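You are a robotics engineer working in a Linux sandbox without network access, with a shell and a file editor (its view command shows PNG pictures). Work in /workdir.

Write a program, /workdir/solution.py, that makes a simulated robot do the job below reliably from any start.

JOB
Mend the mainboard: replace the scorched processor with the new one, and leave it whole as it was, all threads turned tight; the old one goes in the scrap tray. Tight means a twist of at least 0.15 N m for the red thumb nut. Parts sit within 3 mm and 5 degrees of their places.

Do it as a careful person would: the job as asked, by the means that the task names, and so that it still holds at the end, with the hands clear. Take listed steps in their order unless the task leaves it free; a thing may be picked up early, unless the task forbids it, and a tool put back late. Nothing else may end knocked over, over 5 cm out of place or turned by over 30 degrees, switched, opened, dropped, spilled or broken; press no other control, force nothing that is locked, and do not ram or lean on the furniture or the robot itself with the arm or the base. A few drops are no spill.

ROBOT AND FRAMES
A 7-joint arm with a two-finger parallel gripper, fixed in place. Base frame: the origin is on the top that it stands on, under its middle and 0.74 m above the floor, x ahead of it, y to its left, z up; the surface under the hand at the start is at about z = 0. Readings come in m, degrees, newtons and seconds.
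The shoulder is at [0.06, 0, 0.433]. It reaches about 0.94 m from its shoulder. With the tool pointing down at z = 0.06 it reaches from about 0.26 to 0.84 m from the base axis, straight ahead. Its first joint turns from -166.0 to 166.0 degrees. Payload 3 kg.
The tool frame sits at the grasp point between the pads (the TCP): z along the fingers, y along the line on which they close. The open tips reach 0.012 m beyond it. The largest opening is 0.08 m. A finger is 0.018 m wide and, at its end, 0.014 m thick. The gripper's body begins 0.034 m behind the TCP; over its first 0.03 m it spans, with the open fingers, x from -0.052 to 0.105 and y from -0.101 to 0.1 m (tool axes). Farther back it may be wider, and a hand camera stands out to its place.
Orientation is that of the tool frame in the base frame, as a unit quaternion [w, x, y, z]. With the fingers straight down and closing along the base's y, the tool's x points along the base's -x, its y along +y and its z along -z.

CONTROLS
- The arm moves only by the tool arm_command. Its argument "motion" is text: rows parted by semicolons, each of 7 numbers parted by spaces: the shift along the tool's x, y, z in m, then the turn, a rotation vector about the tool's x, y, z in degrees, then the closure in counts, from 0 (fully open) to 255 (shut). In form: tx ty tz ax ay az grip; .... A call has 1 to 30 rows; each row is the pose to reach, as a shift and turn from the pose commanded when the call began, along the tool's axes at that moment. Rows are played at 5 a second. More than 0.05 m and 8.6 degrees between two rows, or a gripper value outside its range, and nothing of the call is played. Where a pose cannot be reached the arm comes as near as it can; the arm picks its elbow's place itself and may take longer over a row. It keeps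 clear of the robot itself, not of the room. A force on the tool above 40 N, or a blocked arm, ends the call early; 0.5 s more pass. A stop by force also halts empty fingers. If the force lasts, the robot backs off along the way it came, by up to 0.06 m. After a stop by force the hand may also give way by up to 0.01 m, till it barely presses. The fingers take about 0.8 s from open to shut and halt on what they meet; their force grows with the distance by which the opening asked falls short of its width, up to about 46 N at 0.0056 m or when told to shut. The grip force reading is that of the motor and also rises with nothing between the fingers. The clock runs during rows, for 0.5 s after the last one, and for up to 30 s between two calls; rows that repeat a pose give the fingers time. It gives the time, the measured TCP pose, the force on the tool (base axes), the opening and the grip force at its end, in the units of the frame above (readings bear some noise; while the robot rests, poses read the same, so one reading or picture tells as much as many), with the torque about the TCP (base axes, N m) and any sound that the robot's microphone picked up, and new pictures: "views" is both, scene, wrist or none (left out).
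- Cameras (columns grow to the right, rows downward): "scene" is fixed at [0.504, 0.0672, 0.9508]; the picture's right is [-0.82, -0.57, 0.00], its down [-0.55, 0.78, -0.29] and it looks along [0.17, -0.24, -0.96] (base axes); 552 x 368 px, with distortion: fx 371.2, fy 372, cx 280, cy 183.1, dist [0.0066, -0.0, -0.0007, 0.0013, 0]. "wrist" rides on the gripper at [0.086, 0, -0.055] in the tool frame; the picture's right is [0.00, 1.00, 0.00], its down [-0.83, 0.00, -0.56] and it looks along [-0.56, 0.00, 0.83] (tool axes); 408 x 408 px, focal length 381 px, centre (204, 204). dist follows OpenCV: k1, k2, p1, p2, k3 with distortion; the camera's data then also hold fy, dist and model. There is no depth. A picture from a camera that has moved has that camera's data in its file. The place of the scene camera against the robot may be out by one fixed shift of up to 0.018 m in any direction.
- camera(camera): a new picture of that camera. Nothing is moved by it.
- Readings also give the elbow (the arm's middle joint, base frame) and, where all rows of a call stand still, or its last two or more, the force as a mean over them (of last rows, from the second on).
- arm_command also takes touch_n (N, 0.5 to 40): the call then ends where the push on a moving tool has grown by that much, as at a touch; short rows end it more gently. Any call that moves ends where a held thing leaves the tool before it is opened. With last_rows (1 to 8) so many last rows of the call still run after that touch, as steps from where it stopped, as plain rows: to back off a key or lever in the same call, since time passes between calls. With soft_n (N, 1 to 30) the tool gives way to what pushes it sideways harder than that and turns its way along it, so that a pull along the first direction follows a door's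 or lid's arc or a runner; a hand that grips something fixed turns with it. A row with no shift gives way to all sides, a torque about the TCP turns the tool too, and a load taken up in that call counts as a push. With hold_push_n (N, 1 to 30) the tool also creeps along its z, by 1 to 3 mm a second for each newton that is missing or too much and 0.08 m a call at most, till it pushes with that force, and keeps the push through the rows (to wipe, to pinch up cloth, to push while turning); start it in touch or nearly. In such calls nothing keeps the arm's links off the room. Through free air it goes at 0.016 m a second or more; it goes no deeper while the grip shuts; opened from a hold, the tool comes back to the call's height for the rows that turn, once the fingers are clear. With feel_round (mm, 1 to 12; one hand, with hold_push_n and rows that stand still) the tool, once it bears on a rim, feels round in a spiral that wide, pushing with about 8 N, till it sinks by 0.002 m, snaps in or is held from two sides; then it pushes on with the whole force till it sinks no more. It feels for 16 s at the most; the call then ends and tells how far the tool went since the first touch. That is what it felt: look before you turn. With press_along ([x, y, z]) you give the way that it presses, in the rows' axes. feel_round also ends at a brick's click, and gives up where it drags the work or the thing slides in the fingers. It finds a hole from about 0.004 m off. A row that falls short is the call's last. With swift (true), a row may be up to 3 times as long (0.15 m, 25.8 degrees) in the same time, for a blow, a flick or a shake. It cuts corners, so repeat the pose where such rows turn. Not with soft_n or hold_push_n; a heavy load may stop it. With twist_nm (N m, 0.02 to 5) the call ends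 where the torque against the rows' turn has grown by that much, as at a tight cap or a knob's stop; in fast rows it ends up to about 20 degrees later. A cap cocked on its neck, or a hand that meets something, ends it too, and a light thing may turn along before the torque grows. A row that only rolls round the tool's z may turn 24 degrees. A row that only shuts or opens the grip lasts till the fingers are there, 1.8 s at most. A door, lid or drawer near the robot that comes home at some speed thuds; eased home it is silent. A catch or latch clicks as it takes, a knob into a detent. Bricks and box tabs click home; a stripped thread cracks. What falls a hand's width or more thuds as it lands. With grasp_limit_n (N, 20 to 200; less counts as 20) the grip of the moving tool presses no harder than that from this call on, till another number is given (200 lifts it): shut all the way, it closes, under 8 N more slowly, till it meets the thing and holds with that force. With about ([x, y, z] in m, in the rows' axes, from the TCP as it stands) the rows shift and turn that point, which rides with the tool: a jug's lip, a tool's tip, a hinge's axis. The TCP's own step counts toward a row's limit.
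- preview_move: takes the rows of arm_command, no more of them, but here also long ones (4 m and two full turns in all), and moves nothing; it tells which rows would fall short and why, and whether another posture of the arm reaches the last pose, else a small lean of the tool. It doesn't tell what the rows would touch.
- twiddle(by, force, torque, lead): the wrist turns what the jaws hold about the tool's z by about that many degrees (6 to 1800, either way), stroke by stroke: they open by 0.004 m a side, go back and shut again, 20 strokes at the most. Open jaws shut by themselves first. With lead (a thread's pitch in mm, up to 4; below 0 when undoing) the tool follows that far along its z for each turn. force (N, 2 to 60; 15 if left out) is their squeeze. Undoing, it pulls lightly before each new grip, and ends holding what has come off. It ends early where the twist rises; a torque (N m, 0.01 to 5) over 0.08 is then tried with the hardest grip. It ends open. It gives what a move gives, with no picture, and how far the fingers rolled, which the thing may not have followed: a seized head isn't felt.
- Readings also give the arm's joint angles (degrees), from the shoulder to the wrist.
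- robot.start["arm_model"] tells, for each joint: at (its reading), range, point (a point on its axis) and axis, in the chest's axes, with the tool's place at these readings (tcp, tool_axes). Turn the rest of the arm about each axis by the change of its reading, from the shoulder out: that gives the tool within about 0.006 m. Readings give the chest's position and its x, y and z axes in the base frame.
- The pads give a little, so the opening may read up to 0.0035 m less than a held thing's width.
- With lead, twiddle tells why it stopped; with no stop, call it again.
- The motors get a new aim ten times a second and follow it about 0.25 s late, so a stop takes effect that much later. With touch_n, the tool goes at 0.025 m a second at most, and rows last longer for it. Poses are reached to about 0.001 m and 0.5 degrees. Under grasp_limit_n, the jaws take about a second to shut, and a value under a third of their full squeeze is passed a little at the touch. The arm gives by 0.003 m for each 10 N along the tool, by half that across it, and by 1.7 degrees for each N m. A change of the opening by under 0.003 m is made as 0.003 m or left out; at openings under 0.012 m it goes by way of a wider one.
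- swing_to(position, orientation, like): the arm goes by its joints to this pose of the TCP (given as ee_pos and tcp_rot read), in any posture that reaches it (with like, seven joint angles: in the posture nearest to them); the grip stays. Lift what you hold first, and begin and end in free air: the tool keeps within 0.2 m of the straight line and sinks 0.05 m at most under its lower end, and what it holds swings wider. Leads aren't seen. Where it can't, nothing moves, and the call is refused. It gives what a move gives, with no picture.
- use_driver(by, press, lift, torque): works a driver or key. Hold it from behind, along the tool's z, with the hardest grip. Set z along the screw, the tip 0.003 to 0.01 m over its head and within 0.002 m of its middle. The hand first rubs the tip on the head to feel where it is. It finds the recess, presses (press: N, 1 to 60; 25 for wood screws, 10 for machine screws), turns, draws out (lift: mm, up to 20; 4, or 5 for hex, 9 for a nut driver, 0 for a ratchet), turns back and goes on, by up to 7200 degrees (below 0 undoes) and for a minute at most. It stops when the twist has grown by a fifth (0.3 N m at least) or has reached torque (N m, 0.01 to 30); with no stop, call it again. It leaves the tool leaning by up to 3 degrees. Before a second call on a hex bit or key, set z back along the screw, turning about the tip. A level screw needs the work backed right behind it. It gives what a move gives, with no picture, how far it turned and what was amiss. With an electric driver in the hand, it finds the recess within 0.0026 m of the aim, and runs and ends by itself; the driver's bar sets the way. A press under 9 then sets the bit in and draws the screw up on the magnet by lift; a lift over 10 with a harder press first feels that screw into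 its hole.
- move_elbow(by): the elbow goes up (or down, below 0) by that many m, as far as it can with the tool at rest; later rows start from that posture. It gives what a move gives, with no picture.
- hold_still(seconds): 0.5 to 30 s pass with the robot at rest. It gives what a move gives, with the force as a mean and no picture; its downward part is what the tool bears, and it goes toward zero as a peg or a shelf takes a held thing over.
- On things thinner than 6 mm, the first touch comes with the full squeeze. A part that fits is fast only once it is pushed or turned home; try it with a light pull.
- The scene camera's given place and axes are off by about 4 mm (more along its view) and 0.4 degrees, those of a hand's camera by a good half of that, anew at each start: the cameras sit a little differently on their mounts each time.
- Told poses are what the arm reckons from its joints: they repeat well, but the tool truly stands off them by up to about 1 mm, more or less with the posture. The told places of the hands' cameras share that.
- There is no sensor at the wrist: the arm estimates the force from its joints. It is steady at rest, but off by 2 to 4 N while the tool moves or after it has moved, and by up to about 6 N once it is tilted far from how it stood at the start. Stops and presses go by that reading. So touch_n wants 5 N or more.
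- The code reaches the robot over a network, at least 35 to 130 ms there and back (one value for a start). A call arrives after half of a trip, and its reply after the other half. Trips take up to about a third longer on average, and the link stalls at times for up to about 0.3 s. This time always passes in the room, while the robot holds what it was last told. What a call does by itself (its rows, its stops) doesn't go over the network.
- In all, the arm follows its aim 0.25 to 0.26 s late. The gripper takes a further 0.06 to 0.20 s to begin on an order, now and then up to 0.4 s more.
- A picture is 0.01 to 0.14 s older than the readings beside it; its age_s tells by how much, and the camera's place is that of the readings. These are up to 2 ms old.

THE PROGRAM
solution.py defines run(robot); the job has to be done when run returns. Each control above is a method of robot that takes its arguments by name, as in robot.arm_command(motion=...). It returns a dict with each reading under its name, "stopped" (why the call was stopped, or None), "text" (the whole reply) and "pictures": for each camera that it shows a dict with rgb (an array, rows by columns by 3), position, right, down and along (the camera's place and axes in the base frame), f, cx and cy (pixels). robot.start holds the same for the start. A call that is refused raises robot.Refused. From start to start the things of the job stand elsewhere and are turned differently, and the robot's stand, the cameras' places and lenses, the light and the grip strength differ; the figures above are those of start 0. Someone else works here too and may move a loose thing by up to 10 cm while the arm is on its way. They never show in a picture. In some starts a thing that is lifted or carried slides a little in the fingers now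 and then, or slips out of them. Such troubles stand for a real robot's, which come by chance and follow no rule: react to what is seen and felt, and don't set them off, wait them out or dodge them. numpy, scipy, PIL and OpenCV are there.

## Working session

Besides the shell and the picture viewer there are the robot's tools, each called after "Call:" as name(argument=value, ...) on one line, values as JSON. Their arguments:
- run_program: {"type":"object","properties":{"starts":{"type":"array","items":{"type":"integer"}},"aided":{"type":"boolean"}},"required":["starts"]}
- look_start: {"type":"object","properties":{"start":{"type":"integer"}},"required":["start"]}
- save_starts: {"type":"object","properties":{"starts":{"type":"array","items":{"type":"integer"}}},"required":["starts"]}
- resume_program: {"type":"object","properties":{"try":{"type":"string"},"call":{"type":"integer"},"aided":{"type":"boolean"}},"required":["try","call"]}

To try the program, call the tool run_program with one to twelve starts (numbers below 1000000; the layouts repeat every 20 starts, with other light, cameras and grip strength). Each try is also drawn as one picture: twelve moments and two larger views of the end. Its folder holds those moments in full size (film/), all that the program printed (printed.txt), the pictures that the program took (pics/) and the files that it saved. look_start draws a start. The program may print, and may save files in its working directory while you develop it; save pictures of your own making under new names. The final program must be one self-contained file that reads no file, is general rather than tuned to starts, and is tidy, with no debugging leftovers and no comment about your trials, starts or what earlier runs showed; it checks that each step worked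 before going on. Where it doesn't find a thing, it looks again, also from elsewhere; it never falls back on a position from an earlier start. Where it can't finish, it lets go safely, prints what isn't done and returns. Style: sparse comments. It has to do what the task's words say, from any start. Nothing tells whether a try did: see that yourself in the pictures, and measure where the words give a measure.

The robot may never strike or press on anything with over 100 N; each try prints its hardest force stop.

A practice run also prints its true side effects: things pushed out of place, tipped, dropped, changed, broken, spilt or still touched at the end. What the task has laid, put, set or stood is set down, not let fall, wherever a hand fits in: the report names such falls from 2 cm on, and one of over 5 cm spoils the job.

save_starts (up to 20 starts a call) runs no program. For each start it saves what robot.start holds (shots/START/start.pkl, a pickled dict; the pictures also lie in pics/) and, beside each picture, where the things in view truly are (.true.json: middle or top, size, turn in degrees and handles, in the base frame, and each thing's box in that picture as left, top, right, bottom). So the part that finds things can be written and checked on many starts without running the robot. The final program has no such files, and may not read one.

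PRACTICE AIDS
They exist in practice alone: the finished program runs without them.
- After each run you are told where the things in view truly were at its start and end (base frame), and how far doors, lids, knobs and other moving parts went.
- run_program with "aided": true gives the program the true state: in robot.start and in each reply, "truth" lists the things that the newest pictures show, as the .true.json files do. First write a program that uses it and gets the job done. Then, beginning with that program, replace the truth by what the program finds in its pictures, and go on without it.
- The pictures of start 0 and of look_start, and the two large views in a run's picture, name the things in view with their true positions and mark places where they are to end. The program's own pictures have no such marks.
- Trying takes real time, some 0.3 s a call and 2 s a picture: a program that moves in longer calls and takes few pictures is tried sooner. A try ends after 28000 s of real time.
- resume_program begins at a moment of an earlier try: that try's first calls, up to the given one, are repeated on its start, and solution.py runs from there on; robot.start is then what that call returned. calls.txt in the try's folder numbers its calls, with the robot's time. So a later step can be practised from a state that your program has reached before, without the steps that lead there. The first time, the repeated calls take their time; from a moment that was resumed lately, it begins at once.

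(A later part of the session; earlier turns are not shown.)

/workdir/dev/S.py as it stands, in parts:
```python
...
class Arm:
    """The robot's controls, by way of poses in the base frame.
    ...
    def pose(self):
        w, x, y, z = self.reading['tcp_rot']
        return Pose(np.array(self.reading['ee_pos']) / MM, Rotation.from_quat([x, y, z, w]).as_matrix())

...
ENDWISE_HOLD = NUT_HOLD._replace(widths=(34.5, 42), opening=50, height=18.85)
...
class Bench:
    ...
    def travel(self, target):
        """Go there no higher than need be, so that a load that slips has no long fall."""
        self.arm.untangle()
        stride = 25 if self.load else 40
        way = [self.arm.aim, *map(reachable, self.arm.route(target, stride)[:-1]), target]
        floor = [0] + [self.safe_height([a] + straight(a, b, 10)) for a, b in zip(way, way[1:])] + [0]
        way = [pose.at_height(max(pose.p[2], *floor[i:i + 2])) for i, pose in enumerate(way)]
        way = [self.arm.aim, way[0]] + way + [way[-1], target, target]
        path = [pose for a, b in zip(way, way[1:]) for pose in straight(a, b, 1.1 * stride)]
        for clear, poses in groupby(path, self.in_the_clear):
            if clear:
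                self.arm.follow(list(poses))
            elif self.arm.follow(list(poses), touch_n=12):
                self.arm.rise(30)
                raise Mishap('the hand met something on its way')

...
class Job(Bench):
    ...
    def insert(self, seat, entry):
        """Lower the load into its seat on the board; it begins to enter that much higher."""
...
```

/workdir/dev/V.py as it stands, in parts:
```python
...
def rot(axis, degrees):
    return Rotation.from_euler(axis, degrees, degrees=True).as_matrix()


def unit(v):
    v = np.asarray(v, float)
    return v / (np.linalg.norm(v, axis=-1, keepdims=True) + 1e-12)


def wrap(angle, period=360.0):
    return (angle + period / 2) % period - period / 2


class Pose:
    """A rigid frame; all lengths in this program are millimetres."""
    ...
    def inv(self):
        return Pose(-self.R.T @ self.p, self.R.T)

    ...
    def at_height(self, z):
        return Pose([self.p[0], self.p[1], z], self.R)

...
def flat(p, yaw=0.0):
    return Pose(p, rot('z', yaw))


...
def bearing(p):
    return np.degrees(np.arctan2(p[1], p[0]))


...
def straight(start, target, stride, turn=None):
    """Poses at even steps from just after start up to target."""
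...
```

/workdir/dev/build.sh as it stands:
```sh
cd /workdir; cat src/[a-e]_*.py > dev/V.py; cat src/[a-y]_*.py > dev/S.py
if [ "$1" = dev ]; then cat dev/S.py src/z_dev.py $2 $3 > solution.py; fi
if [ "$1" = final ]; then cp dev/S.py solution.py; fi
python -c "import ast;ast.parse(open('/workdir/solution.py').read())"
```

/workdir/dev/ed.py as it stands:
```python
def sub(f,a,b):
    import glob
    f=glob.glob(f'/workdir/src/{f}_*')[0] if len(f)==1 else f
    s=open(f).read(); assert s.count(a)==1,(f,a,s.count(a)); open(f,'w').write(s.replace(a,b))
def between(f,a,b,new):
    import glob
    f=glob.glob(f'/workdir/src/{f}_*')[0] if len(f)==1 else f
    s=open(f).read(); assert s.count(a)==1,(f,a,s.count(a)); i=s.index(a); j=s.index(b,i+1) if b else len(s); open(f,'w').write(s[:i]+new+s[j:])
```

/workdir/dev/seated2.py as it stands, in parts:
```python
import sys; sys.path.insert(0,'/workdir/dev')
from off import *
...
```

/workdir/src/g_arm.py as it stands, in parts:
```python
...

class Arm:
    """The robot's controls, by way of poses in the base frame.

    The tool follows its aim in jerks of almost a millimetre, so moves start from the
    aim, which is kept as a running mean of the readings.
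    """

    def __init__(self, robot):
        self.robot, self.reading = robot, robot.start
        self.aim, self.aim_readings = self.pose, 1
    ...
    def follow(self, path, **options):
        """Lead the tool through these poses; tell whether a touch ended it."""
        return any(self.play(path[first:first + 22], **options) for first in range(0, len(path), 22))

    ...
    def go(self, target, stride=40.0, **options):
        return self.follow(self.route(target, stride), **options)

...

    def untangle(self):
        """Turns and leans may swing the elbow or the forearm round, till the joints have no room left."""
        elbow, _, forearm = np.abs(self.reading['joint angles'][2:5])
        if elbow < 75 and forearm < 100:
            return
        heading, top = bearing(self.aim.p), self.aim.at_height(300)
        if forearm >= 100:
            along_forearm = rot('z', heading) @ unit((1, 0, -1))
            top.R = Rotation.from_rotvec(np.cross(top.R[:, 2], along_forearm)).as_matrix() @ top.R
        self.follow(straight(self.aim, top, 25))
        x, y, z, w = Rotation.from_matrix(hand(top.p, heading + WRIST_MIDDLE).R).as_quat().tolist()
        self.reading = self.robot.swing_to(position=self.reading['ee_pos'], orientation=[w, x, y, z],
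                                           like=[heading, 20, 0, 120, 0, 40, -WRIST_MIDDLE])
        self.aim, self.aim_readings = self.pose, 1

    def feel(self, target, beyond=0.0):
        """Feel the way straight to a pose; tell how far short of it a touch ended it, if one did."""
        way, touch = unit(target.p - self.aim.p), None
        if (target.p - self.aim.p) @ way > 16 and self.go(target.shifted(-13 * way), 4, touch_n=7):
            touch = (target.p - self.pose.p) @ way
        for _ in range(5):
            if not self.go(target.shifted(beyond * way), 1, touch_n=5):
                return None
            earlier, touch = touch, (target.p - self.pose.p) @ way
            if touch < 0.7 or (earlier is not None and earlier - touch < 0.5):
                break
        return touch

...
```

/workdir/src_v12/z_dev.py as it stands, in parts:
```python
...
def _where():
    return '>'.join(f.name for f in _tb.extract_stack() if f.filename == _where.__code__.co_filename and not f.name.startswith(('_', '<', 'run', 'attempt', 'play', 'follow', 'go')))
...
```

```bash
cd /workdir; tail -n +18 runs/055_start377/log.txt | cut -c1-190 | grep -v "PIC" | head -90
```

```text
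      q [-34.1, 62.9, -10.0, 86.0, 16.7, 32.4, 18.2] elbow [0.315, -0.1901, 0.505] None
9 t572 get_hold_of>pick>take>rise {'touch_n': 12} [ 552.8 -464.5   36.6] y-71.0 tl0.2 F[-0.3, 2.3, -1.9] Tz-0.04 w38.7/28.1 q3,7 -10,18 
      q [-33.8, 60.0, -10.4, 88.1, 16.5, 33.2, 18.2] elbow [0.3129, -0.187, 0.5208] None
10 t578 get_hold_of>stand_up>over_board>travel {'touch_n': 12} [ 596.9 -372.4   78.1] y20.6 tl0.1 F[0.4, -0.3, -0.3] Tz0.03 w38.7/27.9 q3,7 6,-50 
      q [-40.3, 50.6, 5.7, 98.4, -8.6, 31.4, -50.0] elbow [0.2908, -0.185, 0.5703] None
11 t581 get_hold_of>stand_up>over_board>travel  [ 629.  -303.8  110. ] y89.5 tl0.3 F[0.1, 4.3, -3.3] Tz-0.02 w38.7/27.5 q3,7 20,-102 
      q [-47.0, 47.7, 19.5, 101.6, -24.9, 35.2, -102.3] elbow [0.275, -0.1901, 0.5879] None
      fit watch_board BOARD 0.93/325 [ 628.54 -301.4    -0.12] y-0.27 tl0.0 d [-0.31  1.78  0.    0.    0.   -0.08] *0/1 first 0.93
      fit seated COOLER 0.84/238 [ 628.82 -301.6    26.74] y-0.02 tl0.8 d [ 0.28 -0.2   0.16 -0.77  0.22  0.25]
13 t585 get_hold_of>stand_up>set_down>travel  [ 629.1 -301.    94.7] y-0.1 tl0.1 F[-1.4, 2.3, 0.4] Tz0.09 w38.4/27.7 q3,7 2,-26 
      q [-29.9, 47.0, 2.0, 102.0, -3.0, 31.1, -25.8] elbow [0.3109, -0.1409, 0.5879] None
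      fit watch_load NUT 0.90/101 [ 627.6  -320.17   86.17] y90.90 tl80.1 d [ 1.38 -0.78  0.03  0.01 -0.   -1.53] grip [  0.65 -19.33   8.95] *0/1 first 0.90
15 t586 get_hold_of>stand_up>set_down  [ 629.4 -300.1   95.8] y-1.6 tl0.2 F[-0.7, 2.1, -0.7] Tz-0.07 w38.4/27.5 q3,7 2,-24 
      q [-29.5, 46.9, 1.7, 102.1, -2.6, 31.1, -24.4] elbow [0.311, -0.1391, 0.5891] None
16 t587 get_hold_of>stand_up>set_down>feel {'touch_n': 7} [ 630.1 -300.3   83.8] y-1.6 tl0.1 F[0.2, 0.8, 0.9] Tz0.08 w38.4/27.8 q3,7 2,-24 
      q [-29.4, 48.5, 1.7, 101.2, -2.7, 30.3, -24.4] elbow [0.3149, -0.141, 0.5799] None
17 t591 get_hold_of>stand_up>set_down>feel {'touch_n': 5} [ 630.1 -300.    70.5] y-1.6 tl0.1 F[-2.0, 2.4, 1.7] Tz0.03 w38.4/27.8 q3,7 2,-24 stopped in row 15: TOUCH now lies on the row's lin
      q [-29.4, 50.3, 1.6, 100.3, -2.7, 29.5, -24.4] elbow [0.3189, -0.143, 0.5712] stopped in row 15: the force on the tool changed by as much as was asked; the commanded pose now lies on t
18 t592 get_hold_of>stand_up>release>jaws  [ 630.  -300.    70.4] y-2.1 tl0.1 F[-1.5, 2.9, 0.5] Tz-0.03 w46.5/0.1 q3,7 2,-24 
      q [-29.3, 50.3, 1.5, 100.3, -2.5, 29.5, -24.0] elbow [0.3189, -0.143, 0.5712] None
19 t593 get_hold_of>stand_up>release>rise  [ 629.7 -300.2  105.7] y-2.1 tl0.1 F[-0.4, 1.8, 0.6] Tz0.08 w46.5/0.1 q3,7 2,-24 
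      q [-29.4, 45.6, 1.7, 102.6, -2.4, 31.8, -24.1] elbow [0.308, -0.137, 0.5948] None
20 t594 get_hold_of>pick>jaws  [ 629.8 -300.3  105.7] y-2.1 tl0.1 F[-0.4, 1.8, 0.8] Tz0.08 w36.0/0.0 q3,7 2,-24 
      q [-29.4, 45.6, 1.7, 102.6, -2.4, 31.8, -24.1] elbow [0.308, -0.137, 0.5948] None
21 t597 get_hold_of>pick>locate>sightings>wide_views>gaze>travel  [ 556.9 -282.3  190.2] y-27.0 tl0.2 F[0.9, 2.7, 1.4] Tz0.02 w36.0/0.0 q3,7 -4,-5 
      q [-26.0, 26.0, -3.5, 122.5, 3.1, 31.7, -4.8] elbow [0.2491, -0.098, 0.6809] None
      fit search NUT 0.95/104 [ 616.84 -427.65   -0.01] y-0.00 tl0.0 d [-0.28  0.36 -0.01 -0.   -0.   -0.  ] *0/1 first 0.95
      fit search NUT 0.50/98 [ 659.28 -297.7     0.05] y-0.00 tl0.0 d [-0.15 -0.29  0.05  0.   -0.   -0.  ] *0/1 first 0.50
      fit search NUT 0.66/110 [ 611.13 -420.15    9.12] y-52.26 tl83.8 d [ 1.82 -1.86 -1.65  1.27  1.38  1.47] *0/1 first 0.66
      fit search NUT 0.50/122 [ 666.2  -334.41   16.4 ] y93.41 tl83.8 d [-4.81  1.24  5.64 -1.84  0.06 -1.38] *0/1 first 0.50
      fit search NUT 0.53/121 [ 667.62 -334.64   15.1 ] y94.46 tl83.3 d [-4.66  1.13  4.54 -1.32 -0.34 -0.34] *0/1 first 0.53
      fit search NUT 0.46/100 [ 661.93 -301.01   38.01] y-0.00 tl180.0 d [-1.53 -0.55  0.01 -0.    0.   -0.  ] *0/1 first 0.46
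      fit search NUT 0.45/103 [ 604.61 -412.33   21.92] y0.00 tl0.0 d [-1.69  1.44 -0.08  0.   -0.    0.  ] *0/1 first 0.45
      fit search NUT 0.90/72 [ 621.78 -434.05    8.96] y130.91 tl27.7 d [-0.35 -0.59 -0.98 -0.84  1.54 -0.36] *0/1 first 0.90
      fit search NUT 0.66/68 [ 662.64 -297.26   15.42] y168.01 tl27.4 d [-4.58  1.34  5.53  1.5   0.3   0.29] *0/1 first 0.66
      fit search NUT 0.53/69 [ 669.14 -303.26    7.59] y168.25 tl27.5 d [ 2.14 -1.41 -2.32  2.64  0.03  0.54] *0/1 first 0.53
      fit search NUT 0.79/67 [ 627.23 -441.49   24.61] y129.02 tl59.5 d [-2.95  3.37  5.04 -5.62 -0.15 -2.1 ] *0/1 first 0.79
      fit search NUT 0.60/95 [ 672.85 -321.25   12.69] y123.84 tl60.3 d [ 5.36 -1.7  -7.18 -4.24 -3.17 -0.14] *0/1 first 0.60
      fit search NUT 0.74/97 [ 675.38 -323.45    4.87] y117.44 tl58.0 d [  9.    -2.3  -14.17  -2.48  -1.73   0.76] *0/1 first 0.74
      fit search NUT 0.75/92 [ 598.44 -401.2    42.26] y-55.20 tl107.0 d [-2.12  2.6   3.44 -3.05 -0.84 -1.45] *0/1 first 0.75
      fit search NUT 0.73/128 [ 638.43 -327.02   49.12] y72.27 tl102.2 d [-10.65   3.3   12.24   8.88   1.54   6.32] *0/1 first 0.73
      fit search NUT 0.57/122 [ 641.33 -328.01   45.53] y67.50 tl108.8 d [-5.69  1.79  6.01  1.79  1.11  1.85] *0/1 first 0.57
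23 t610 get_hold_of>pick>locate>sightings>gaze>travel  [ 664.1 -251.9  167.2] y-86.8 tl0.2 F[0.6, 1.4, 0.6] Tz-0.05 w36.0/0.0 q3,7 -13,56 
      q [-10.3, 40.4, -13.3, 102.0, 13.9, 39.3, 55.5] elbow [0.3181, -0.066, 0.6221] None
      fit cross_bearing NUT 0.52/60 [ 639.83 -309.88   46.54] y116.97 tl50.2 d [ 1.34  0.21  0.18  6.64  4.13 -0.46] *17/23 first 0.09
      fit cross_bearing NUT 0.55/55 [ 641.38 -309.81   44.24] y116.90 tl49.7 d [ 2.53  2.14 -0.58  0.11 -0.5   0.02] *3/25 first 0.48
      fit cross_bearing NUT 0.44/51 [ 633.39 -324.35   54.33] y72.90 tl95.5 d [-0.16  1.34  2.11  6.47 -1.84  0.07] *19/23 first 0.04
      fit cross_bearing NUT 0.49/85 [ 633.14 -323.67   54.76] y79.10 tl89.5 d [-0.45  0.47  0.53 -6.19 -5.47 -0.01] *0/25 first 0.49
      fit cross_bearing NUT 0.48/54 [ 645.19 -292.57   36.95] y168.07 tl28.7 d [-0.28 -0.24 -0.31 -0.94 -1.17  0.04] *13/23 first 0.06
      fit cross_bearing NUT 0.45/54 [ 644.09 -293.81   35.55] y167.49 tl27.2 d [-2.04  0.63 -2.71  1.25 -1.52  0.  ] *2/25 first 0.35
      fit cross_bearing NUT 0.49/63 [ 644.34 -309.68   46.84] y122.62 tl55.0 d [-0.12  2.01  2.72  3.72  4.05 -1.25] *16/23 first 0.09
      fit cross_bearing NUT 0.53/60 [ 643.89 -309.35   46.  ] y122.91 tl52.8 d [ 0.99  0.19 -0.06 -0.36 -2.14 -0.  ] *0/25 first 0.53
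      fit cross_bearing NUT 0.47/93 [ 627.4  -321.11   61.9 ] y66.80 tl103.2 d [-0.77  2.69  3.14  4.98 -2.55 -0.85] *21/23 first 0.04
      fit cross_bearing NUT 0.50/100 [ 625.01 -318.81   64.6 ] y64.04 tl105.2 d [-3.27 -0.51  2.05  2.86  1.9  -0.04] *2/25 first 0.46
      fit cross_bearing NUT 0.93/100 [ 628.8  -319.52   60.87] y88.75 tl80.8 d [-1.6   2.53  3.91  2.48  1.51 -5.73] *20/23 first 0.00
      fit cross_bearing NUT 0.92/100 [ 628.76 -319.51   60.84] y88.66 tl80.7 d [ 0.03  0.04  0.    0.08 -0.09  0.02] *0/1 first 0.92
      fit cross_bearing NUT 0.37/33 [ 661.36 -297.52   16.34] y168.08 tl26.5 d [-0.52  3.64  0.53 -0.31  1.04 -0.12] *6/23 first 0.05
      fit cross_bearing NUT 0.38/34 [ 661.38 -297.34   16.16] y168.10 tl26.4 d [ 0.1  -0.17 -0.16 -0.03 -0.17 -0.  ] *0/25 first 0.38
      fit cross_bearing NUT 0.92/100 [ 628.78 -319.52   60.81] y88.73 tl80.7 d [-1.7   2.62  4.1   3.09  1.22 -4.72] *20/23 first 0.00
      fit cross_bearing NUT 0.92/100 [ 628.77 -319.51   60.83] y88.70 tl80.7 d [-0.01  0.01  0.01  0.03 -0.    0.01] *0/1 first 0.92
      fit cross_bearing NUT 0.61/53 [ 626.13 -288.27   35.18] y0.11 tl6.7 d [-3.17  2.01  1.01 -1.78  6.44  0.02] *12/23 first 0.05
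      fit cross_bearing NUT 0.67/53 [ 623.77 -288.16   35.74] y0.13 tl10.9 d [ 1.56  0.09  0.74 -0.09  4.32 -0.  ] *2/25 first 0.62
      fit cross_bearing NUT 0.43/33 [ 647.16 -295.65   55.29] y0.00 tl178.2 d [ 0.09  0.38 -2.7  -0.23  1.74  0.  ] *20/23 first 0.00
      fit cross_bearing NUT 0.49/25 [ 647.18 -295.7    55.72] y-0.03 tl173.9 d [-4.01  3.95 -0.57 -1.07  4.29 -0.04] *5/25 first 0.45
      fit cross_bearing NUT 0.92/100 [ 628.76 -319.51   60.84] y88.66 tl80.7 d [ 0.03  0.04  0.    0.08 -0.09  0.02] *5/10 first 0.55
25 t633 get_hold_of>pick>locate>measure>travel  [ 628.6 -319.7  148.8] y-91.6 tl0.3 F[0.0, 0.4, -0.2] Tz0.02 w36.0/0.0 q3,7 -14,52 
      q [-15.9, 42.5, -14.3, 101.9, 16.0, 37.8, 52.3] elbow [0.3169, -0.094, 0.612] None
      fit measure NUT 0.96/114 [ 628.8  -319.26   61.03] y88.74 tl81.1 d [-0.15 -0.03  0.28 -0.08  0.33  0.  ] *0/1 first 0.96
27 t636 get_hold_of>pick>close_on>travel  [ 630.  -287.7  122.2] y-91.6 tl0.3 F[-0.1, 2.0, 1.3] Tz0.01 w36.0/0.0 q3,7 -13,54 
      q [-13.7, 43.9, -13.3, 104.3, 16.9, 33.9, 54.1] elbow [0.3249, -0.084, 0.6051] None
28 t638 get_hold_of>pick>close_on>feel {'touch_n': 7} [ 629.5 -288.6   84.8] y-91.6 tl0.3 F[-0.3, 1.4, 1.5] Tz0.06 w36.0/0.0 q3,7 -12,53 
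      q [-14.7, 48.7, -12.1, 102.1, 17.9, 31.2, 53.4] elbow [0.337, -0.091, 0.581] None
29 t642 get_hold_of>pick>close_on>feel {'touch_n': 5} [ 629.7 -288.6   71.7] y-91.6 tl0.3 F[-0.5, 1.2, -0.2] Tz-0.01 w36.0/0.1 q3,7 -12,53 
      q [-15.1, 50.5, -11.7, 101.2, 18.3, 30.3, 53.2] elbow [0.3411, -0.093, 0.5719] None
30 t643 get_hold_of>pick>take>grasp {'grasp_limit_n': 30} [ 629.7 -288.7   71.7] y-91.6 tl0.3 F[-0.6, 1.3, 0.0] Tz-0.01 w21.0/27.3 q3,7 -12,53 
      q [-15.1, 50.5, -11.7, 101.2, 18.3, 30.3, 53.2] elbow [0.3411, -0.093, 0.5719] None
31 t645 get_hold_of>pick>take>rise {'touch_n': 12} [ 629.5 -288.2   86.8] y-91.6 tl0.3 F[0.0, 1.0, -0.6] Tz-0.09 w21.0/27.1 q3,7 -12,53 
      q [-14.6, 48.5, -12.2, 102.3, 18.0, 31.3, 53.3] elbow [0.3361, -0.0899, 0.5821] None
32 t650 get_hold_of>stand_up>over_board>travel  [ 629.3 -299.5  106.8] y65.9 tl0.1 F[-0.5, 3.8, -1.5] Tz-0.03 w21.0/27.3 q3,7 17,-79 
      q [-44.6, 47.3, 17.3, 102.2, -23.2, 33.9, -79.1] elbow [0.2799, -0.1827, 0.589] None
33 t652 get_hold_of>stand_up>over_board>travel  [ 628.5 -301.1  109.9] y90.0 tl0.2 F[-0.5, 1.8, 0.1] Tz0.07 w21.0/27.3 q3,7 22,-100 
      q [-48.8, 48.0, 21.6, 101.9, -28.5, 35.3, -100.2] elbow [0.271, -0.1948, 0.5872] None
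      fit watch_board BOARD 0.91/329 [ 628.59 -301.58   -0.12] y-0.28 tl0.0 d [ 0.05 -0.18  0.    0.    0.   -0.  ] *0/1 first 0.91
      fit seated COOLER 0.83/238 [ 628.84 -301.9    26.58] y-0.10 tl1.3 d [ 0.25 -0.31  0.01 -1.26  0.18  0.17]
35 t654 get_hold_of>stand_up>take_anew>set_down>travel  [ 628.5 -318.2   95.9] y89.5 tl0.4 F[0.8, 2.5, 0.2] Tz-0.02 w21.0/27.9 q3,7 21,-102 
      q [-49.5, 50.9, 21.2, 98.7, -28.0, 36.0, -101.9] elbow [0.2739, -0.204, 0.5719] None
      fit watch_load NUT 0.55/35 [ 627.85 -288.63   85.59] y-90.01 tl81.7 d [ 0.13 -0.68  0.    0.    0.   -0.17] grip [-30.49  -0.49  10.54] *0/20 first 0.55
37 t655 get_hold_of>stand_up>take_anew>set_down  [ 628.5 -318.2   95.9] y89.5 tl0.6 F[0.7, 2.4, 0.2] Tz-0.03 w21.0/26.8 q3,7 21,-102 
      q [-49.5, 51.0, 21.2, 98.7, -28.0, 36.0, -101.9] elbow [0.2739, -0.204, 0.5719] None
38 t656 get_hold_of>stand_up>take_anew>set_down>feel {'touch_n': 7} [ 627.8 -318.5   84.3] y89.5 tl0.4 F[0.1, 0.9, 1.8] Tz0.04 w21.0/27.5 q3,7 21,-102 
```

View /workdir/runs/055_start377/film.png

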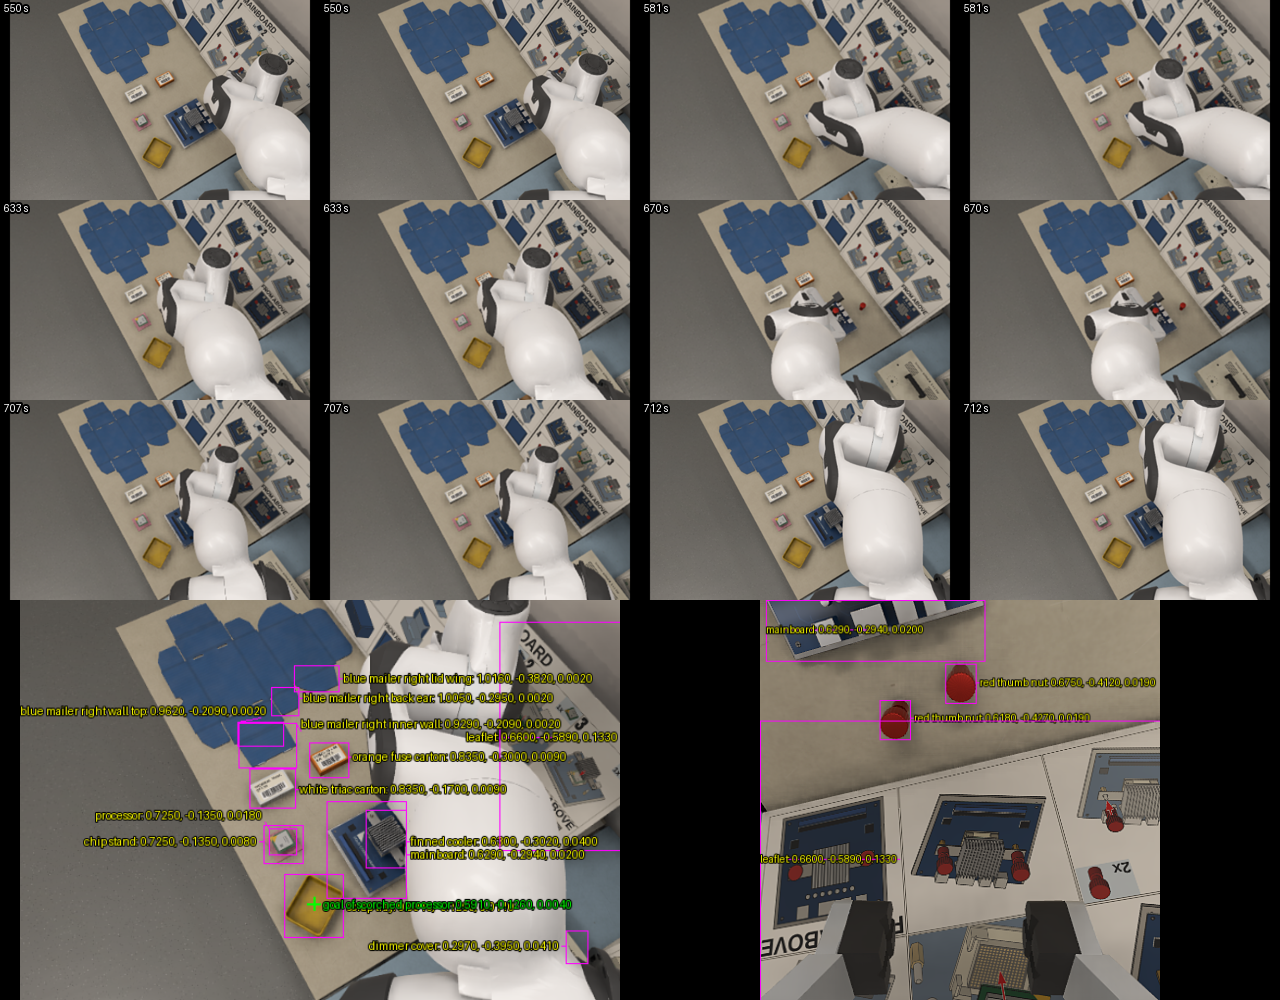

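```bash
cd /workdir; cat dev/x_377a.py | cut -c1-200 > dev/x_377b.py; cat >> dev/x_377b.py <<'EOF'
_ways=ways_to_hold
def ways_to_hold(part):
    W=list(_ways(part))
    if part.pose.p[1]<-450:
        W=[w for w in W if w.hold is ENDWISE_HOLD and abs(wrap((part.pose@w.tool).yaw-108))<15 and (part.pose@w.tool).R[1,2]<-0.6]
    return W
EOF
cat dev/x_377b.py; sh dev/build.sh dev dev/x_377.py dev/x_377b.py
```

```text
def _exp(self):
    self.get_hold_of(self.nuts[1]); self.park()
Job.steps = lambda self: [('restore', lambda: _restore(self)),('exp', lambda: _exp(self))]
_ways=ways_to_hold
def ways_to_hold(part):
    W=list(_ways(part))
    if part.pose.p[1]<-450:
        W=[w for w in W if w.hold is ENDWISE_HOLD and abs(wrap((part.pose@w.tool).yaw-108))<15 and (part.pose@w.tool).R[1,2]<-0.6]
    return W
```

Call:
resume_program(try="053_start377", call=111)

```text
start 377: the program ran to its end; ended at 701 s after 67 calls; force stops 0; side effects: none; picture: runs/056_start377/film.png
truly, at the start (base frame, m): processor middle [0.725, -0.135, 0.018], turned 180.0 degrees; finned cooler middle [0.63, -0.303, 0.04], turned -180.0 degrees; red thumb nut middle [0.68, -0.303, 0.051], turned -180.0 degrees; red thumb nut middle [0.58, -0.303, 0.051], turned -180.0 degrees; scrap tray top [0.591, -0.126, 0.004], turned 121.0 degrees
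truly, at the end (base frame, m): processor middle [0.725, -0.135, 0.018], turned 180.0 degrees; finned cooler middle [0.63, -0.302, 0.04], turned -180.0 degrees; red thumb nut middle [0.674, -0.412, 0.019], turned 103.0 degrees; red thumb nut middle [0.618, -0.427, 0.019], turned -76.0 degrees; scrap tray top [0.591, -0.126, 0.004], turned 121.0 degrees; leaflet middle [0.662, -0.592, 0.133], turned -180.0 degrees; mainboard middle [0.629, -0.294, 0.02], turned 180.0 degrees; orange fuse carton middle [0.835, -0.3, 0.009], turned -90.0 degrees; chip stand middle [0.725, -0.135, 0.008], turned 180.0 degrees; white triac carton middle [0.835, -0.17, 0.009], turned -90.0 degrees; scrap tray middle [0.591, -0.126, 0.011], turned 121.0 degrees; blue mailer right inner wall middle [0.929, -0.209, 0.002], turned to 0.0 degrees (shut 90.0, open 0.0); blue mailer right lid wing middle [1.016, -0.382, 0.002], turned to 0.0 degrees (shut 90.0, open 0.0); blue mailer right back ear middle [1.005, -0.295, 0.002], turned to 0.0 degrees (shut 90.0, open 0.0); blue mailer right wall top middle [0.962, -0.209, 0.002], turned to 0.0 degrees (shut 90.0, open 0.0); dimmer cover middle [0.297, -0.395, 0.041], turned 180.0 degrees
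truly, parts that move: blue mailer right inner wall turns from 90 (shut) to 0 (open) degrees: 0 at the start, 0 to 0 on the way, 0 at the end; blue mailer right wall top turns from 90 (shut) to 0 (open) degrees: 0 at the start, 0 to 0 on the way, 0 at the end; blue mailer right lid wing turns from 90 (shut) to 0 (open) degrees: 0 at the start, 0 to 0 on the way, 0 at the end; blue mailer right back ear turns from 90 (shut) to 0 (open) degrees: 0 at the start, 0 to 0 on the way, 0 at the end; blue mailer right outer wall turns from 90 (shut) to 0 (open) degrees: -0 at the start, -0 to -0 on the way, -0 at the end
```

```bash
cd /workdir; tail -n +8 runs/056_start377/log.txt | cut -c1-190 | grep -v "PIC\|fit " | head -30; grep -c Mishap runs/056_start377/log.txt
cat dev/x_377b.py > dev/x_377c.py; cat >> dev/x_377c.py <<'EOF'
_unt=Arm.untangle
def _unt2(self):
    if 'travel' not in _where(): _unt(self)
Arm.untangle=_unt2
EOF
sh dev/build.sh dev dev/x_377.py dev/x_377c.py
```

```text
      q [-63.8, 53.2, 20.9, 94.2, -27.8, 37.8, -137.0] elbow [0.2179, -0.2559, 0.561] None
5 t564 get_hold_of>pick>close_on>jaws  [ 535.9 -470.7   95.5] y108.6 tl0.1 F[-0.7, 1.6, -0.3] Tz0.06 w49.8/0.1 q3,7 21,-137 
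      q [-63.8, 53.2, 20.9, 94.2, -27.8, 37.8, -137.0] elbow [0.2179, -0.2559, 0.561] None
6 t568 get_hold_of>pick>close_on>travel {'touch_n': 12} [ 541.3 -427.8   50.9] y108.2 tl45.0 F[0.3, 1.2, 0.0] Tz-0.14 w49.8/0.1 q3,7 -60,-63 
      q [11.4, 83.4, -59.5, 108.9, -39.3, -24.0, -62.6] elbow [0.386, -0.006, 0.4279] None
7 t570 get_hold_of>pick>close_on>feel {'touch_n': 7} [ 549.8 -452.7   23.7] y108.2 tl45.0 F[-0.3, 0.2, 1.3] Tz-0.25 w49.8/0.0 q3,7 -58,-63 
      q [5.7, 86.4, -57.5, 100.8, -38.9, -21.7, -63.1] elbow [0.383, -0.0381, 0.409] None
8 t573 get_hold_of>pick>close_on>feel {'touch_n': 5} [ 552.5 -461.6   15.2] y108.2 tl45.0 F[-0.1, 1.9, 1.7] Tz-0.27 w49.8/0.0 q3,7 -57,-63 
      q [3.6, 87.3, -56.8, 97.9, -38.9, -20.8, -63.4] elbow [0.3809, -0.049, 0.4029] None
9 t574 get_hold_of>pick>take>grasp {'grasp_limit_n': 30} [ 552.5 -461.5   15. ] y108.2 tl45.0 F[0.0, 1.8, 1.5] Tz-0.28 w38.7/26.6 q3,7 -57,-63 
      q [3.6, 87.4, -56.8, 97.9, -38.9, -20.8, -63.4] elbow [0.3811, -0.049, 0.4019] None
10 t577 get_hold_of>pick>take>rise {'touch_n': 12} [ 552.6 -461.8   36.2] y108.2 tl45.0 F[-0.8, 1.5, 1.0] Tz-0.16 w39.0/27.8 q3,7 -57,-64 
      q [4.0, 84.2, -57.2, 100.2, -40.8, -21.0, -63.9] elbow [0.3828, -0.047, 0.4203] None
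11 t581 get_hold_of>stand_up>over_board>travel {'touch_n': 12} [ 581.3 -402.8   64.3] y101.5 tl28.2 F[-1.6, 0.2, 0.0] Tz-0.02 w39.0/27.6 q3,7 -17,-82 
      q [-23.5, 53.3, -17.2, 103.3, -52.9, 8.2, -81.6] elbow [0.326, -0.1419, 0.5589] None
12 t584 get_hold_of>stand_up>over_board>travel  [ 628.7 -303.   110.5] y89.9 tl0.2 F[-0.6, 4.5, -0.6] Tz0.09 w39.0/27.7 q3,7 17,-104 
      q [-45.0, 47.0, 17.4, 102.0, -22.3, 34.6, -104.1] elbow [0.279, -0.1841, 0.591] None
14 t588 get_hold_of>stand_up>set_down>travel  [ 628.8 -301.1   98.9] y-0.0 tl0.1 F[0.2, 2.9, 1.3] Tz0.1 w39.0/27.5 q3,7 0,-28 
      q [-28.2, 46.4, 0.3, 102.3, -0.2, 31.3, -27.8] elbow [0.312, -0.135, 0.5909] None
16 t589 get_hold_of>stand_up>set_down  [ 626.9 -301.2   99.4] y-0.8 tl0.2 F[-0.3, 2.2, 0.3] Tz0.06 w39.0/27.4 q3,7 0,-27 
      q [-28.1, 46.1, 0.1, 102.8, 0.0, 31.0, -27.2] elbow [0.311, -0.1337, 0.593] None
17 t590 get_hold_of>stand_up>set_down>feel {'touch_n': 7} [ 626.5 -301.    86.9] y-0.8 tl0.2 F[-0.4, 0.5, 1.2] Tz-0.02 w39.0/28.1 q3,7 0,-27 
      q [-28.1, 47.7, 0.1, 102.2, 0.0, 30.1, -27.2] elbow [0.3151, -0.1361, 0.585] None
18 t595 get_hold_of>stand_up>set_down>feel {'touch_n': 5} [ 626.8 -301.4   69.4] y-0.8 tl0.1 F[-1.4, 2.6, 1.1] Tz-0.01 w38.4/26.3 q3,7 0,-27 stopped in row 22: TOUCH now lies on the row's li
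      q [-28.1, 50.2, 0.1, 100.8, 0.0, 29.0, -27.2] elbow [0.321, -0.1391, 0.5721] stopped in row 22: the force on the tool changed by as much as was asked; the commanded pose now lies on th
19 t596 get_hold_of>stand_up>release>jaws  [ 626.7 -301.4   69.3] y-0.8 tl0.5 F[0.5, 2.5, 0.9] Tz0.02 w46.5/0.1 q3,7 0,-27 
      q [-28.1, 50.1, 0.1, 101.2, 0.0, 28.2, -27.2] elbow [0.321, -0.139, 0.5731] None
20 t598 get_hold_of>stand_up>release>rise  [ 626.4 -301.1  104. ] y-0.8 tl0.5 F[-1.2, 3.0, 0.6] Tz-0.04 w46.5/0.1 q3,7 0,-27 
      q [-28.1, 45.3, 0.1, 103.6, 0.0, 30.6, -27.2] elbow [0.309, -0.133, 0.5971] None
21 t599 get_hold_of>pick>jaws  [ 626.4 -301.1  104. ] y-0.8 tl0.5 F[-1.1, 3.1, 0.2] Tz-0.02 w35.4/0.1 q3,7 0,-27 
0
```

Call:
resume_program(try="053_start377", call=111)

```text
start 377: the program ran to its end; ended at 712 s after 67 calls; force stops 0; side effects: none; picture: runs/057_start377/film.png
truly, at the start (base frame, m): processor middle [0.725, -0.135, 0.018], turned 180.0 degrees; finned cooler middle [0.63, -0.303, 0.04], turned -180.0 degrees; red thumb nut middle [0.68, -0.303, 0.051], turned -180.0 degrees; red thumb nut middle [0.58, -0.303, 0.051], turned -180.0 degrees; scrap tray top [0.591, -0.126, 0.004], turned 121.0 degrees
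truly, at the end (base frame, m): processor middle [0.725, -0.135, 0.018], turned 180.0 degrees; finned cooler middle [0.63, -0.302, 0.04], turned -180.0 degrees; red thumb nut middle [0.675, -0.412, 0.019], turned 102.0 degrees; red thumb nut middle [0.618, -0.427, 0.019], turned -76.0 degrees; scrap tray top [0.591, -0.126, 0.004], turned 121.0 degrees; leaflet middle [0.662, -0.592, 0.133], turned -179.0 degrees; mainboard middle [0.629, -0.294, 0.02], turned 180.0 degrees; orange fuse carton middle [0.835, -0.3, 0.009], turned -90.0 degrees; chip stand middle [0.725, -0.135, 0.008], turned 180.0 degrees; white triac carton middle [0.835, -0.17, 0.009], turned -90.0 degrees; scrap tray middle [0.591, -0.126, 0.011], turned 121.0 degrees; blue mailer right inner wall middle [0.929, -0.209, 0.002], turned to 0.0 degrees (shut 90.0, open 0.0); blue mailer right lid wing middle [1.016, -0.382, 0.002], turned to 0.0 degrees (shut 90.0, open 0.0); blue mailer right back ear middle [1.005, -0.295, 0.002], turned to 0.0 degrees (shut 90.0, open 0.0); blue mailer right wall top middle [0.962, -0.209, 0.002], turned to 0.0 degrees (shut 90.0, open 0.0); dimmer cover middle [0.297, -0.395, 0.041], turned 180.0 degrees
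truly, parts that move: blue mailer right inner wall turns from 90 (shut) to 0 (open) degrees: 0 at the start, 0 to 0 on the way, 0 at the end; blue mailer right wall top turns from 90 (shut) to 0 (open) degrees: 0 at the start, 0 to 0 on the way, 0 at the end; blue mailer right lid wing turns from 90 (shut) to 0 (open) degrees: 0 at the start, 0 to 0 on the way, 0 at the end; blue mailer right back ear turns from 90 (shut) to 0 (open) degrees: 0 at the start, 0 to 0 on the way, 0 at the end; blue mailer right outer wall turns from 90 (shut) to 0 (open) degrees: -0 at the start, -0 to -0 on the way, -0 at the end
```

```bash
cd /workdir; grep -c untangle runs/05[67]_start377/log.txt; sed -i "s/if part.pose.p\[1\]<-450:/if part.pose.p[1]<-450 and 'measure' not in _where():/" dev/x_377b.py dev/x_377c.py; cat >> dev/x_377b.py <<'EOF'
_meas=Job.measure
def _meas2(self,part,yaw_for,earlier=()):
    return _meas(self,part,(lambda p:-71) if part.pose.p[1]<-450 else yaw_for,earlier)
Job.measure=_meas2
EOF
tail -4 dev/x_377b.py >> dev/x_377c.py; sh dev/build.sh dev dev/x_377.py dev/x_377b.py
```

```text
runs/056_start377/log.txt:0
runs/057_start377/log.txt:0
```

Call:
resume_program(try="053_start377", call=111)

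```text
start 377: the program ran to its end; ended at 593 s after 46 calls; force stops 0; side effects: pc nut0 is still touched; picture: runs/058_start377/film.png
truly, at the start (base frame, m): processor middle [0.725, -0.135, 0.018], turned 180.0 degrees; finned cooler middle [0.63, -0.303, 0.04], turned -180.0 degrees; red thumb nut middle [0.68, -0.303, 0.051], turned -180.0 degrees; red thumb nut middle [0.58, -0.303, 0.051], turned -180.0 degrees; scrap tray top [0.591, -0.126, 0.004], turned 121.0 degrees
truly, at the end (base frame, m): processor middle [0.725, -0.135, 0.018], turned 180.0 degrees; finned cooler middle [0.63, -0.302, 0.04], turned -180.0 degrees; red thumb nut middle [0.555, -0.464, 0.296], turned 156.0 degrees; red thumb nut middle [0.618, -0.427, 0.019], turned -76.0 degrees; scrap tray top [0.591, -0.126, 0.004], turned 121.0 degrees; leaflet middle [0.661, -0.59, 0.133], turned -180.0 degrees; mainboard middle [0.629, -0.294, 0.02], turned 180.0 degrees; dimmer cover middle [0.297, -0.395, 0.041], turned 180.0 degrees; cartridge fuse middle [0.37, -0.213, 0.011], turned -180.0 degrees; orange fuse carton middle [0.835, -0.3, 0.009], turned -90.0 degrees; fuse rest middle [0.37, -0.19, 0.005], turned 180.0 degrees; scrap tray middle [0.591, -0.126, 0.011], turned 121.0 degrees; cartridge fuse middle [0.37, -0.169, 0.011], turned -180.0 degrees
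truly, parts that move: blue mailer right inner wall turns from 90 (shut) to 0 (open) degrees: 0 at the start, 0 to 0 on the way, 0 at the end
```

```bash
cd /workdir; tail -n +5 runs/058_start377/log.txt | cut -c1-330 | grep -v "PIC\|fit " | head -40
```

```text
2 t556 get_hold_of>pick>locate>measure>travel {'touch_n': 12} [ 535.6 -470.5   96.2] y-70.8 tl0.3 F[0.3, 2.8, -0.2] Tz-0.06 w36.0/0.0 q3,7 -12,16 
      q [-33.9, 50.9, -11.6, 95.3, 15.8, 35.1, 16.5] elbow [0.297, -0.1791, 0.5701] None
4 t558 get_hold_of>pick>close_on>jaws  [ 535.6 -470.4   96.1] y-70.6 tl0.3 F[0.4, 3.0, -0.1] Tz-0.06 w49.8/0.0 q3,7 -12,16 
      q [-33.9, 50.9, -11.6, 95.3, 15.8, 35.1, 16.5] elbow [0.297, -0.1791, 0.5701] None
5 t563 get_hold_of>pick>close_on>travel {'touch_n': 12} [ 538.8 -439.8   64.5] y53.1 tl31.2 F[-0.3, -0.6, 1.7] Tz-0.16 w49.8/0.1 q3,7 -12,-57 
      q [-27.1, 54.8, -11.7, 94.8, -36.1, 38.7, -57.3] elbow [0.324, -0.154, 0.5491] None
6 t566 get_hold_of>pick>close_on>travel {'touch_n': 12} [ 540.5 -426.9   50.6] y108.8 tl44.8 F[0.2, 1.9, 0.2] Tz-0.17 w49.8/0.1 q3,7 -33,-4 
      q [-11.3, 61.0, -32.7, 95.7, -126.6, 6.1, -3.9] elbow [0.355, -0.104, 0.5249] None
7 t569 get_hold_of>pick>close_on>feel {'touch_n': 7} [ 548.7 -452.    24.7] y108.7 tl44.8 F[-0.1, 1.4, -0.3] Tz-0.26 w49.8/0.0 q3,7 -32,-6 
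      q [-14.9, 67.2, -32.3, 87.6, -123.4, 4.5, -6.5] elbow [0.356, -0.1241, 0.491] None
8 t572 get_hold_of>pick>close_on>feel {'touch_n': 5} [ 551.7 -460.7   15.7] y108.8 tl44.8 F[-0.4, 1.5, 1.2] Tz-0.26 w49.8/0.0 q3,7 -32,-8 
      q [-16.0, 69.5, -32.5, 84.6, -121.6, 3.7, -7.9] elbow [0.3559, -0.131, 0.4789] None
9 t574 get_hold_of>pick>take>grasp {'grasp_limit_n': 30} [ 551.8 -460.6   15.5] y108.8 tl44.8 F[-0.5, 1.4, 1.2] Tz-0.25 w37.5/27.3 q3,7 -32,-8 
      q [-16.0, 69.5, -32.5, 84.6, -121.6, 3.7, -7.9] elbow [0.3559, -0.131, 0.4789] None
10 t576 get_hold_of>pick>take>rise {'touch_n': 12} [ 551.5 -461.    36.9] y108.8 tl44.8 F[-0.8, 1.0, 1.0] Tz-0.3 w37.5/28.3 q3,7 -34,-8 
      q [-15.1, 66.7, -33.5, 87.0, -121.9, 2.9, -8.4] elbow [0.3551, -0.127, 0.495] None
11 t579 get_hold_of>stand_up>over_board>travel>untangle  [ 551.  -460.   300.2] y123.5 tl45.0 F[-0.6, 2.0, 0.4] Tz-0.31 w37.5/28.2 q3,7 3,-22 
      q [-52.4, 29.5, 3.4, 99.4, -143.1, -8.4, -22.2] elbow [0.2022, -0.1771, 0.668] None
## Mishap: it found no way there; nothing moved
12 t580 recover>untangle  [ 551.3 -459.7  300.4] y124.0 tl44.8 F[1.2, 2.5, 0.2] Tz-0.44 w37.5/28.1 q3,7 5,-22 
      q [-54.0, 29.7, 5.1, 99.1, -143.6, -8.8, -22.4] elbow [0.2002, -0.1802, 0.667] None
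## Mishap: it found no way there; nothing moved
13 t580 recover>untangle  [ 551.1 -460.   300.5] y123.9 tl44.8 F[1.1, 2.5, 0.3] Tz-0.43 w37.5/27.9 q3,7 5,-22 
      q [-54.0, 29.7, 5.1, 99.1, -143.6, -8.7, -22.4] elbow [0.2002, -0.1802, 0.667] None
## Mishap: it found no way there; nothing moved
14 t581 recover>untangle  [ 551.1 -459.9  300.5] y123.9 tl44.8 F[1.2, 2.5, 0.2] Tz-0.44 w37.5/28.5 q3,7 5,-22 
      q [-54.0, 29.7, 5.1, 99.1, -143.6, -8.7, -22.4] elbow [0.2002, -0.1802, 0.667] None
## Mishap: it found no way there; nothing moved
15 t582 recover>untangle  [ 551.1 -459.9  300.5] y123.9 tl44.8 F[1.1, 2.5, 0.2] Tz-0.44 w37.5/28.4 q3,7 5,-22 
      q [-54.0, 29.7, 5.1, 99.1, -143.6, -8.7, -22.4] elbow [0.2002, -0.1802, 0.667] None
## Mishap: it found no way there; nothing moved
16 t583 recover>untangle  [ 552.1 -460.4  300.1] y124.1 tl45.3 F[-0.9, 3.2, 0.6] Tz-0.37 w37.5/27.7 q3,7 7,-22 
      q [-55.6, 29.8, 6.9, 99.3, -144.1, -7.9, -22.5] elbow [0.197, -0.1832, 0.6669] None
## Mishap: it found no way there; nothing moved
17 t584 recover>untangle  [ 552.1 -460.5  300.2] y124.1 tl45.3 F[-1.0, 3.3, 0.8] Tz-0.38 w37.5/27.7 q3,7 7,-22 
      q [-55.6, 29.8, 6.9, 99.3, -144.1, -7.9, -22.5] elbow [0.1972, -0.182, 0.6669] None
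## Mishap: it found no way there; nothing moved
18 t584 recover>untangle  [ 552.1 -460.5  300.1] y124.1 tl45.3 F[-0.9, 3.2, 0.7] Tz-0.37 w37.5/28.0 q3,7 7,-22 
      q [-55.6, 29.8, 6.9, 99.3, -144.1, -7.9, -22.5] elbow [0.1972, -0.182, 0.6669] None
## Mishap: it found no way there; nothing moved
```

```bash
cd /workdir; cat > /tmp/e.py <<'EOF'
import sys; sys.path.insert(0,'/workdir/dev')
from ed import *
between('g','    def untangle(self):','    def feel(self','''    def untangle(self):
        if abs(self.reading['joint angles'][2]) > 75:
            self.go(self.aim.at_height(300))
            self.reading = self.robot.swing_to(position=self.reading['ee_pos'],
                                               orientation=self.reading['tcp_rot'],
                                               like=[bearing(self.aim.p), 20, 0, 120, 0, 40, -45])
            self.aim, self.aim_readings = self.pose, 1

    def unroll_forearm(self):
        """Fingers that point outward may roll the forearm over, where the wrist soon has no room left."""
        if abs(self.reading['joint angles'][4]) < 100:
            return
        top, outward = self.aim.at_height(300), rot('z', bearing(self.aim.p)) @ unit((1, 0, -1))
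        top.R = Rotation.from_rotvec(np.cross(top.R[:, 2], outward)).as_matrix() @ top.R
        self.follow(straight(self.aim, top, 25))
        roll, bend, turn = self.reading['joint angles'][4:]
        forearm = self.aim @ from_forearm(roll, bend, turn).inv()
        angles = [*product([roll], np.linspace(bend, 40, 11)), *product(np.linspace(roll, 0, 25), [40])]
        self.follow([forearm @ from_forearm(roll, bend, turn) for roll, bend in angles])

''')
sub('g','''class Arm:
''','''def from_forearm(roll, bend, turn):
    """The tool's pose at the end of the forearm, for these angles of the last three joints."""
    return Pose(R=rot('z', roll) @ rot('y', bend)) @ flat((-88, 0, 207), turn)


class Arm:
''')
sub('h','''        self.arm.untangle()
''','''        self.arm.unroll_forearm()
''')
sub('i','''        self.arm.untangle()
''','''        self.arm.unroll_forearm()
        self.arm.untangle()
''')
EOF
python /tmp/e.py; sed -i 's/Arm.untangle/Arm.unroll_forearm/' dev/x_377c.py; sh dev/build.sh dev dev/x_377.py dev/x_377b.py; diff src/g_arm.py src_v12/g_arm.py | head -40
```

```text
11,15d10
< def from_forearm(roll, bend, turn):
<     """The tool's pose at the end of the forearm, for these angles of the last three joints."""
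<     return Pose(R=rot('z', roll) @ rot('y', bend)) @ flat((-88, 0, 207), turn)
< 
< 
107,118d101
< 
<     def unroll_forearm(self):
<         """Fingers that point outward may roll the forearm over, where the wrist soon has no room left."""
<         if abs(self.reading['joint angles'][4]) < 100:
<             return
<         top, outward = self.aim.at_height(300), rot('z', bearing(self.aim.p)) @ unit((1, 0, -1))
<         top.R = Rotation.from_rotvec(np.cross(top.R[:, 2], outward)).as_matrix() @ top.R
<         self.follow(straight(self.aim, top, 25))
<         roll, bend, turn = self.reading['joint angles'][4:]
<         forearm = self.aim @ from_forearm(roll, bend, turn).inv()
<         angles = [*product([roll], np.linspace(bend, 40, 11)), *product(np.linspace(roll, 0, 25), [40])]
<         self.follow([forearm @ from_forearm(roll, bend, turn) for roll, bend in angles])
```

Call:
resume_program(try="053_start377", call=111)

```text
start 377: the program ran to its end; ended at 719 s after 71 calls; force stops 0; side effects: none; picture: runs/059_start377/film.png
truly, at the start (base frame, m): processor middle [0.725, -0.135, 0.018], turned 180.0 degrees; finned cooler middle [0.63, -0.303, 0.04], turned -180.0 degrees; red thumb nut middle [0.68, -0.303, 0.051], turned -180.0 degrees; red thumb nut middle [0.58, -0.303, 0.051], turned -180.0 degrees; scrap tray top [0.591, -0.126, 0.004], turned 121.0 degrees
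truly, at the end (base frame, m): processor middle [0.725, -0.135, 0.018], turned 180.0 degrees; finned cooler middle [0.63, -0.302, 0.04], turned -180.0 degrees; red thumb nut middle [0.674, -0.412, 0.019], turned 101.0 degrees; red thumb nut middle [0.618, -0.427, 0.019], turned -76.0 degrees; scrap tray top [0.591, -0.126, 0.004], turned 121.0 degrees; leaflet middle [0.661, -0.59, 0.133], turned -180.0 degrees; mainboard middle [0.629, -0.294, 0.02], turned 180.0 degrees; orange fuse carton middle [0.835, -0.3, 0.009], turned -90.0 degrees; chip stand middle [0.725, -0.135, 0.008], turned 180.0 degrees; white triac carton middle [0.835, -0.17, 0.009], turned -90.0 degrees; scrap tray middle [0.591, -0.126, 0.011], turned 121.0 degrees; blue mailer right inner wall middle [0.929, -0.209, 0.002], turned to 0.0 degrees (shut 90.0, open 0.0); blue mailer right lid wing middle [1.016, -0.382, 0.002], turned to 0.0 degrees (shut 90.0, open 0.0); blue mailer right back ear middle [1.005, -0.295, 0.002], turned to 0.0 degrees (shut 90.0, open 0.0); blue mailer right wall top middle [0.962, -0.209, 0.002], turned to 0.0 degrees (shut 90.0, open 0.0); dimmer cover middle [0.297, -0.395, 0.041], turned 180.0 degrees
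truly, parts that move: blue mailer right inner wall turns from 90 (shut) to 0 (open) degrees: 0 at the start, 0 to 0 on the way, 0 at the end; blue mailer right wall top turns from 90 (shut) to 0 (open) degrees: 0 at the start, 0 to 0 on the way, 0 at the end; blue mailer right back ear turns from 90 (shut) to 0 (open) degrees: 0 at the start, 0 to 0 on the way, 0 at the end; blue mailer right outer wall turns from 90 (shut) to 0 (open) degrees: -0 at the start, -0 to -0 on the way, -0 at the end; blue mailer right lid wing turns from 90 (shut) to 0 (open) degrees: 0 at the start, 0 to 0 on the way, 0 at the end
```

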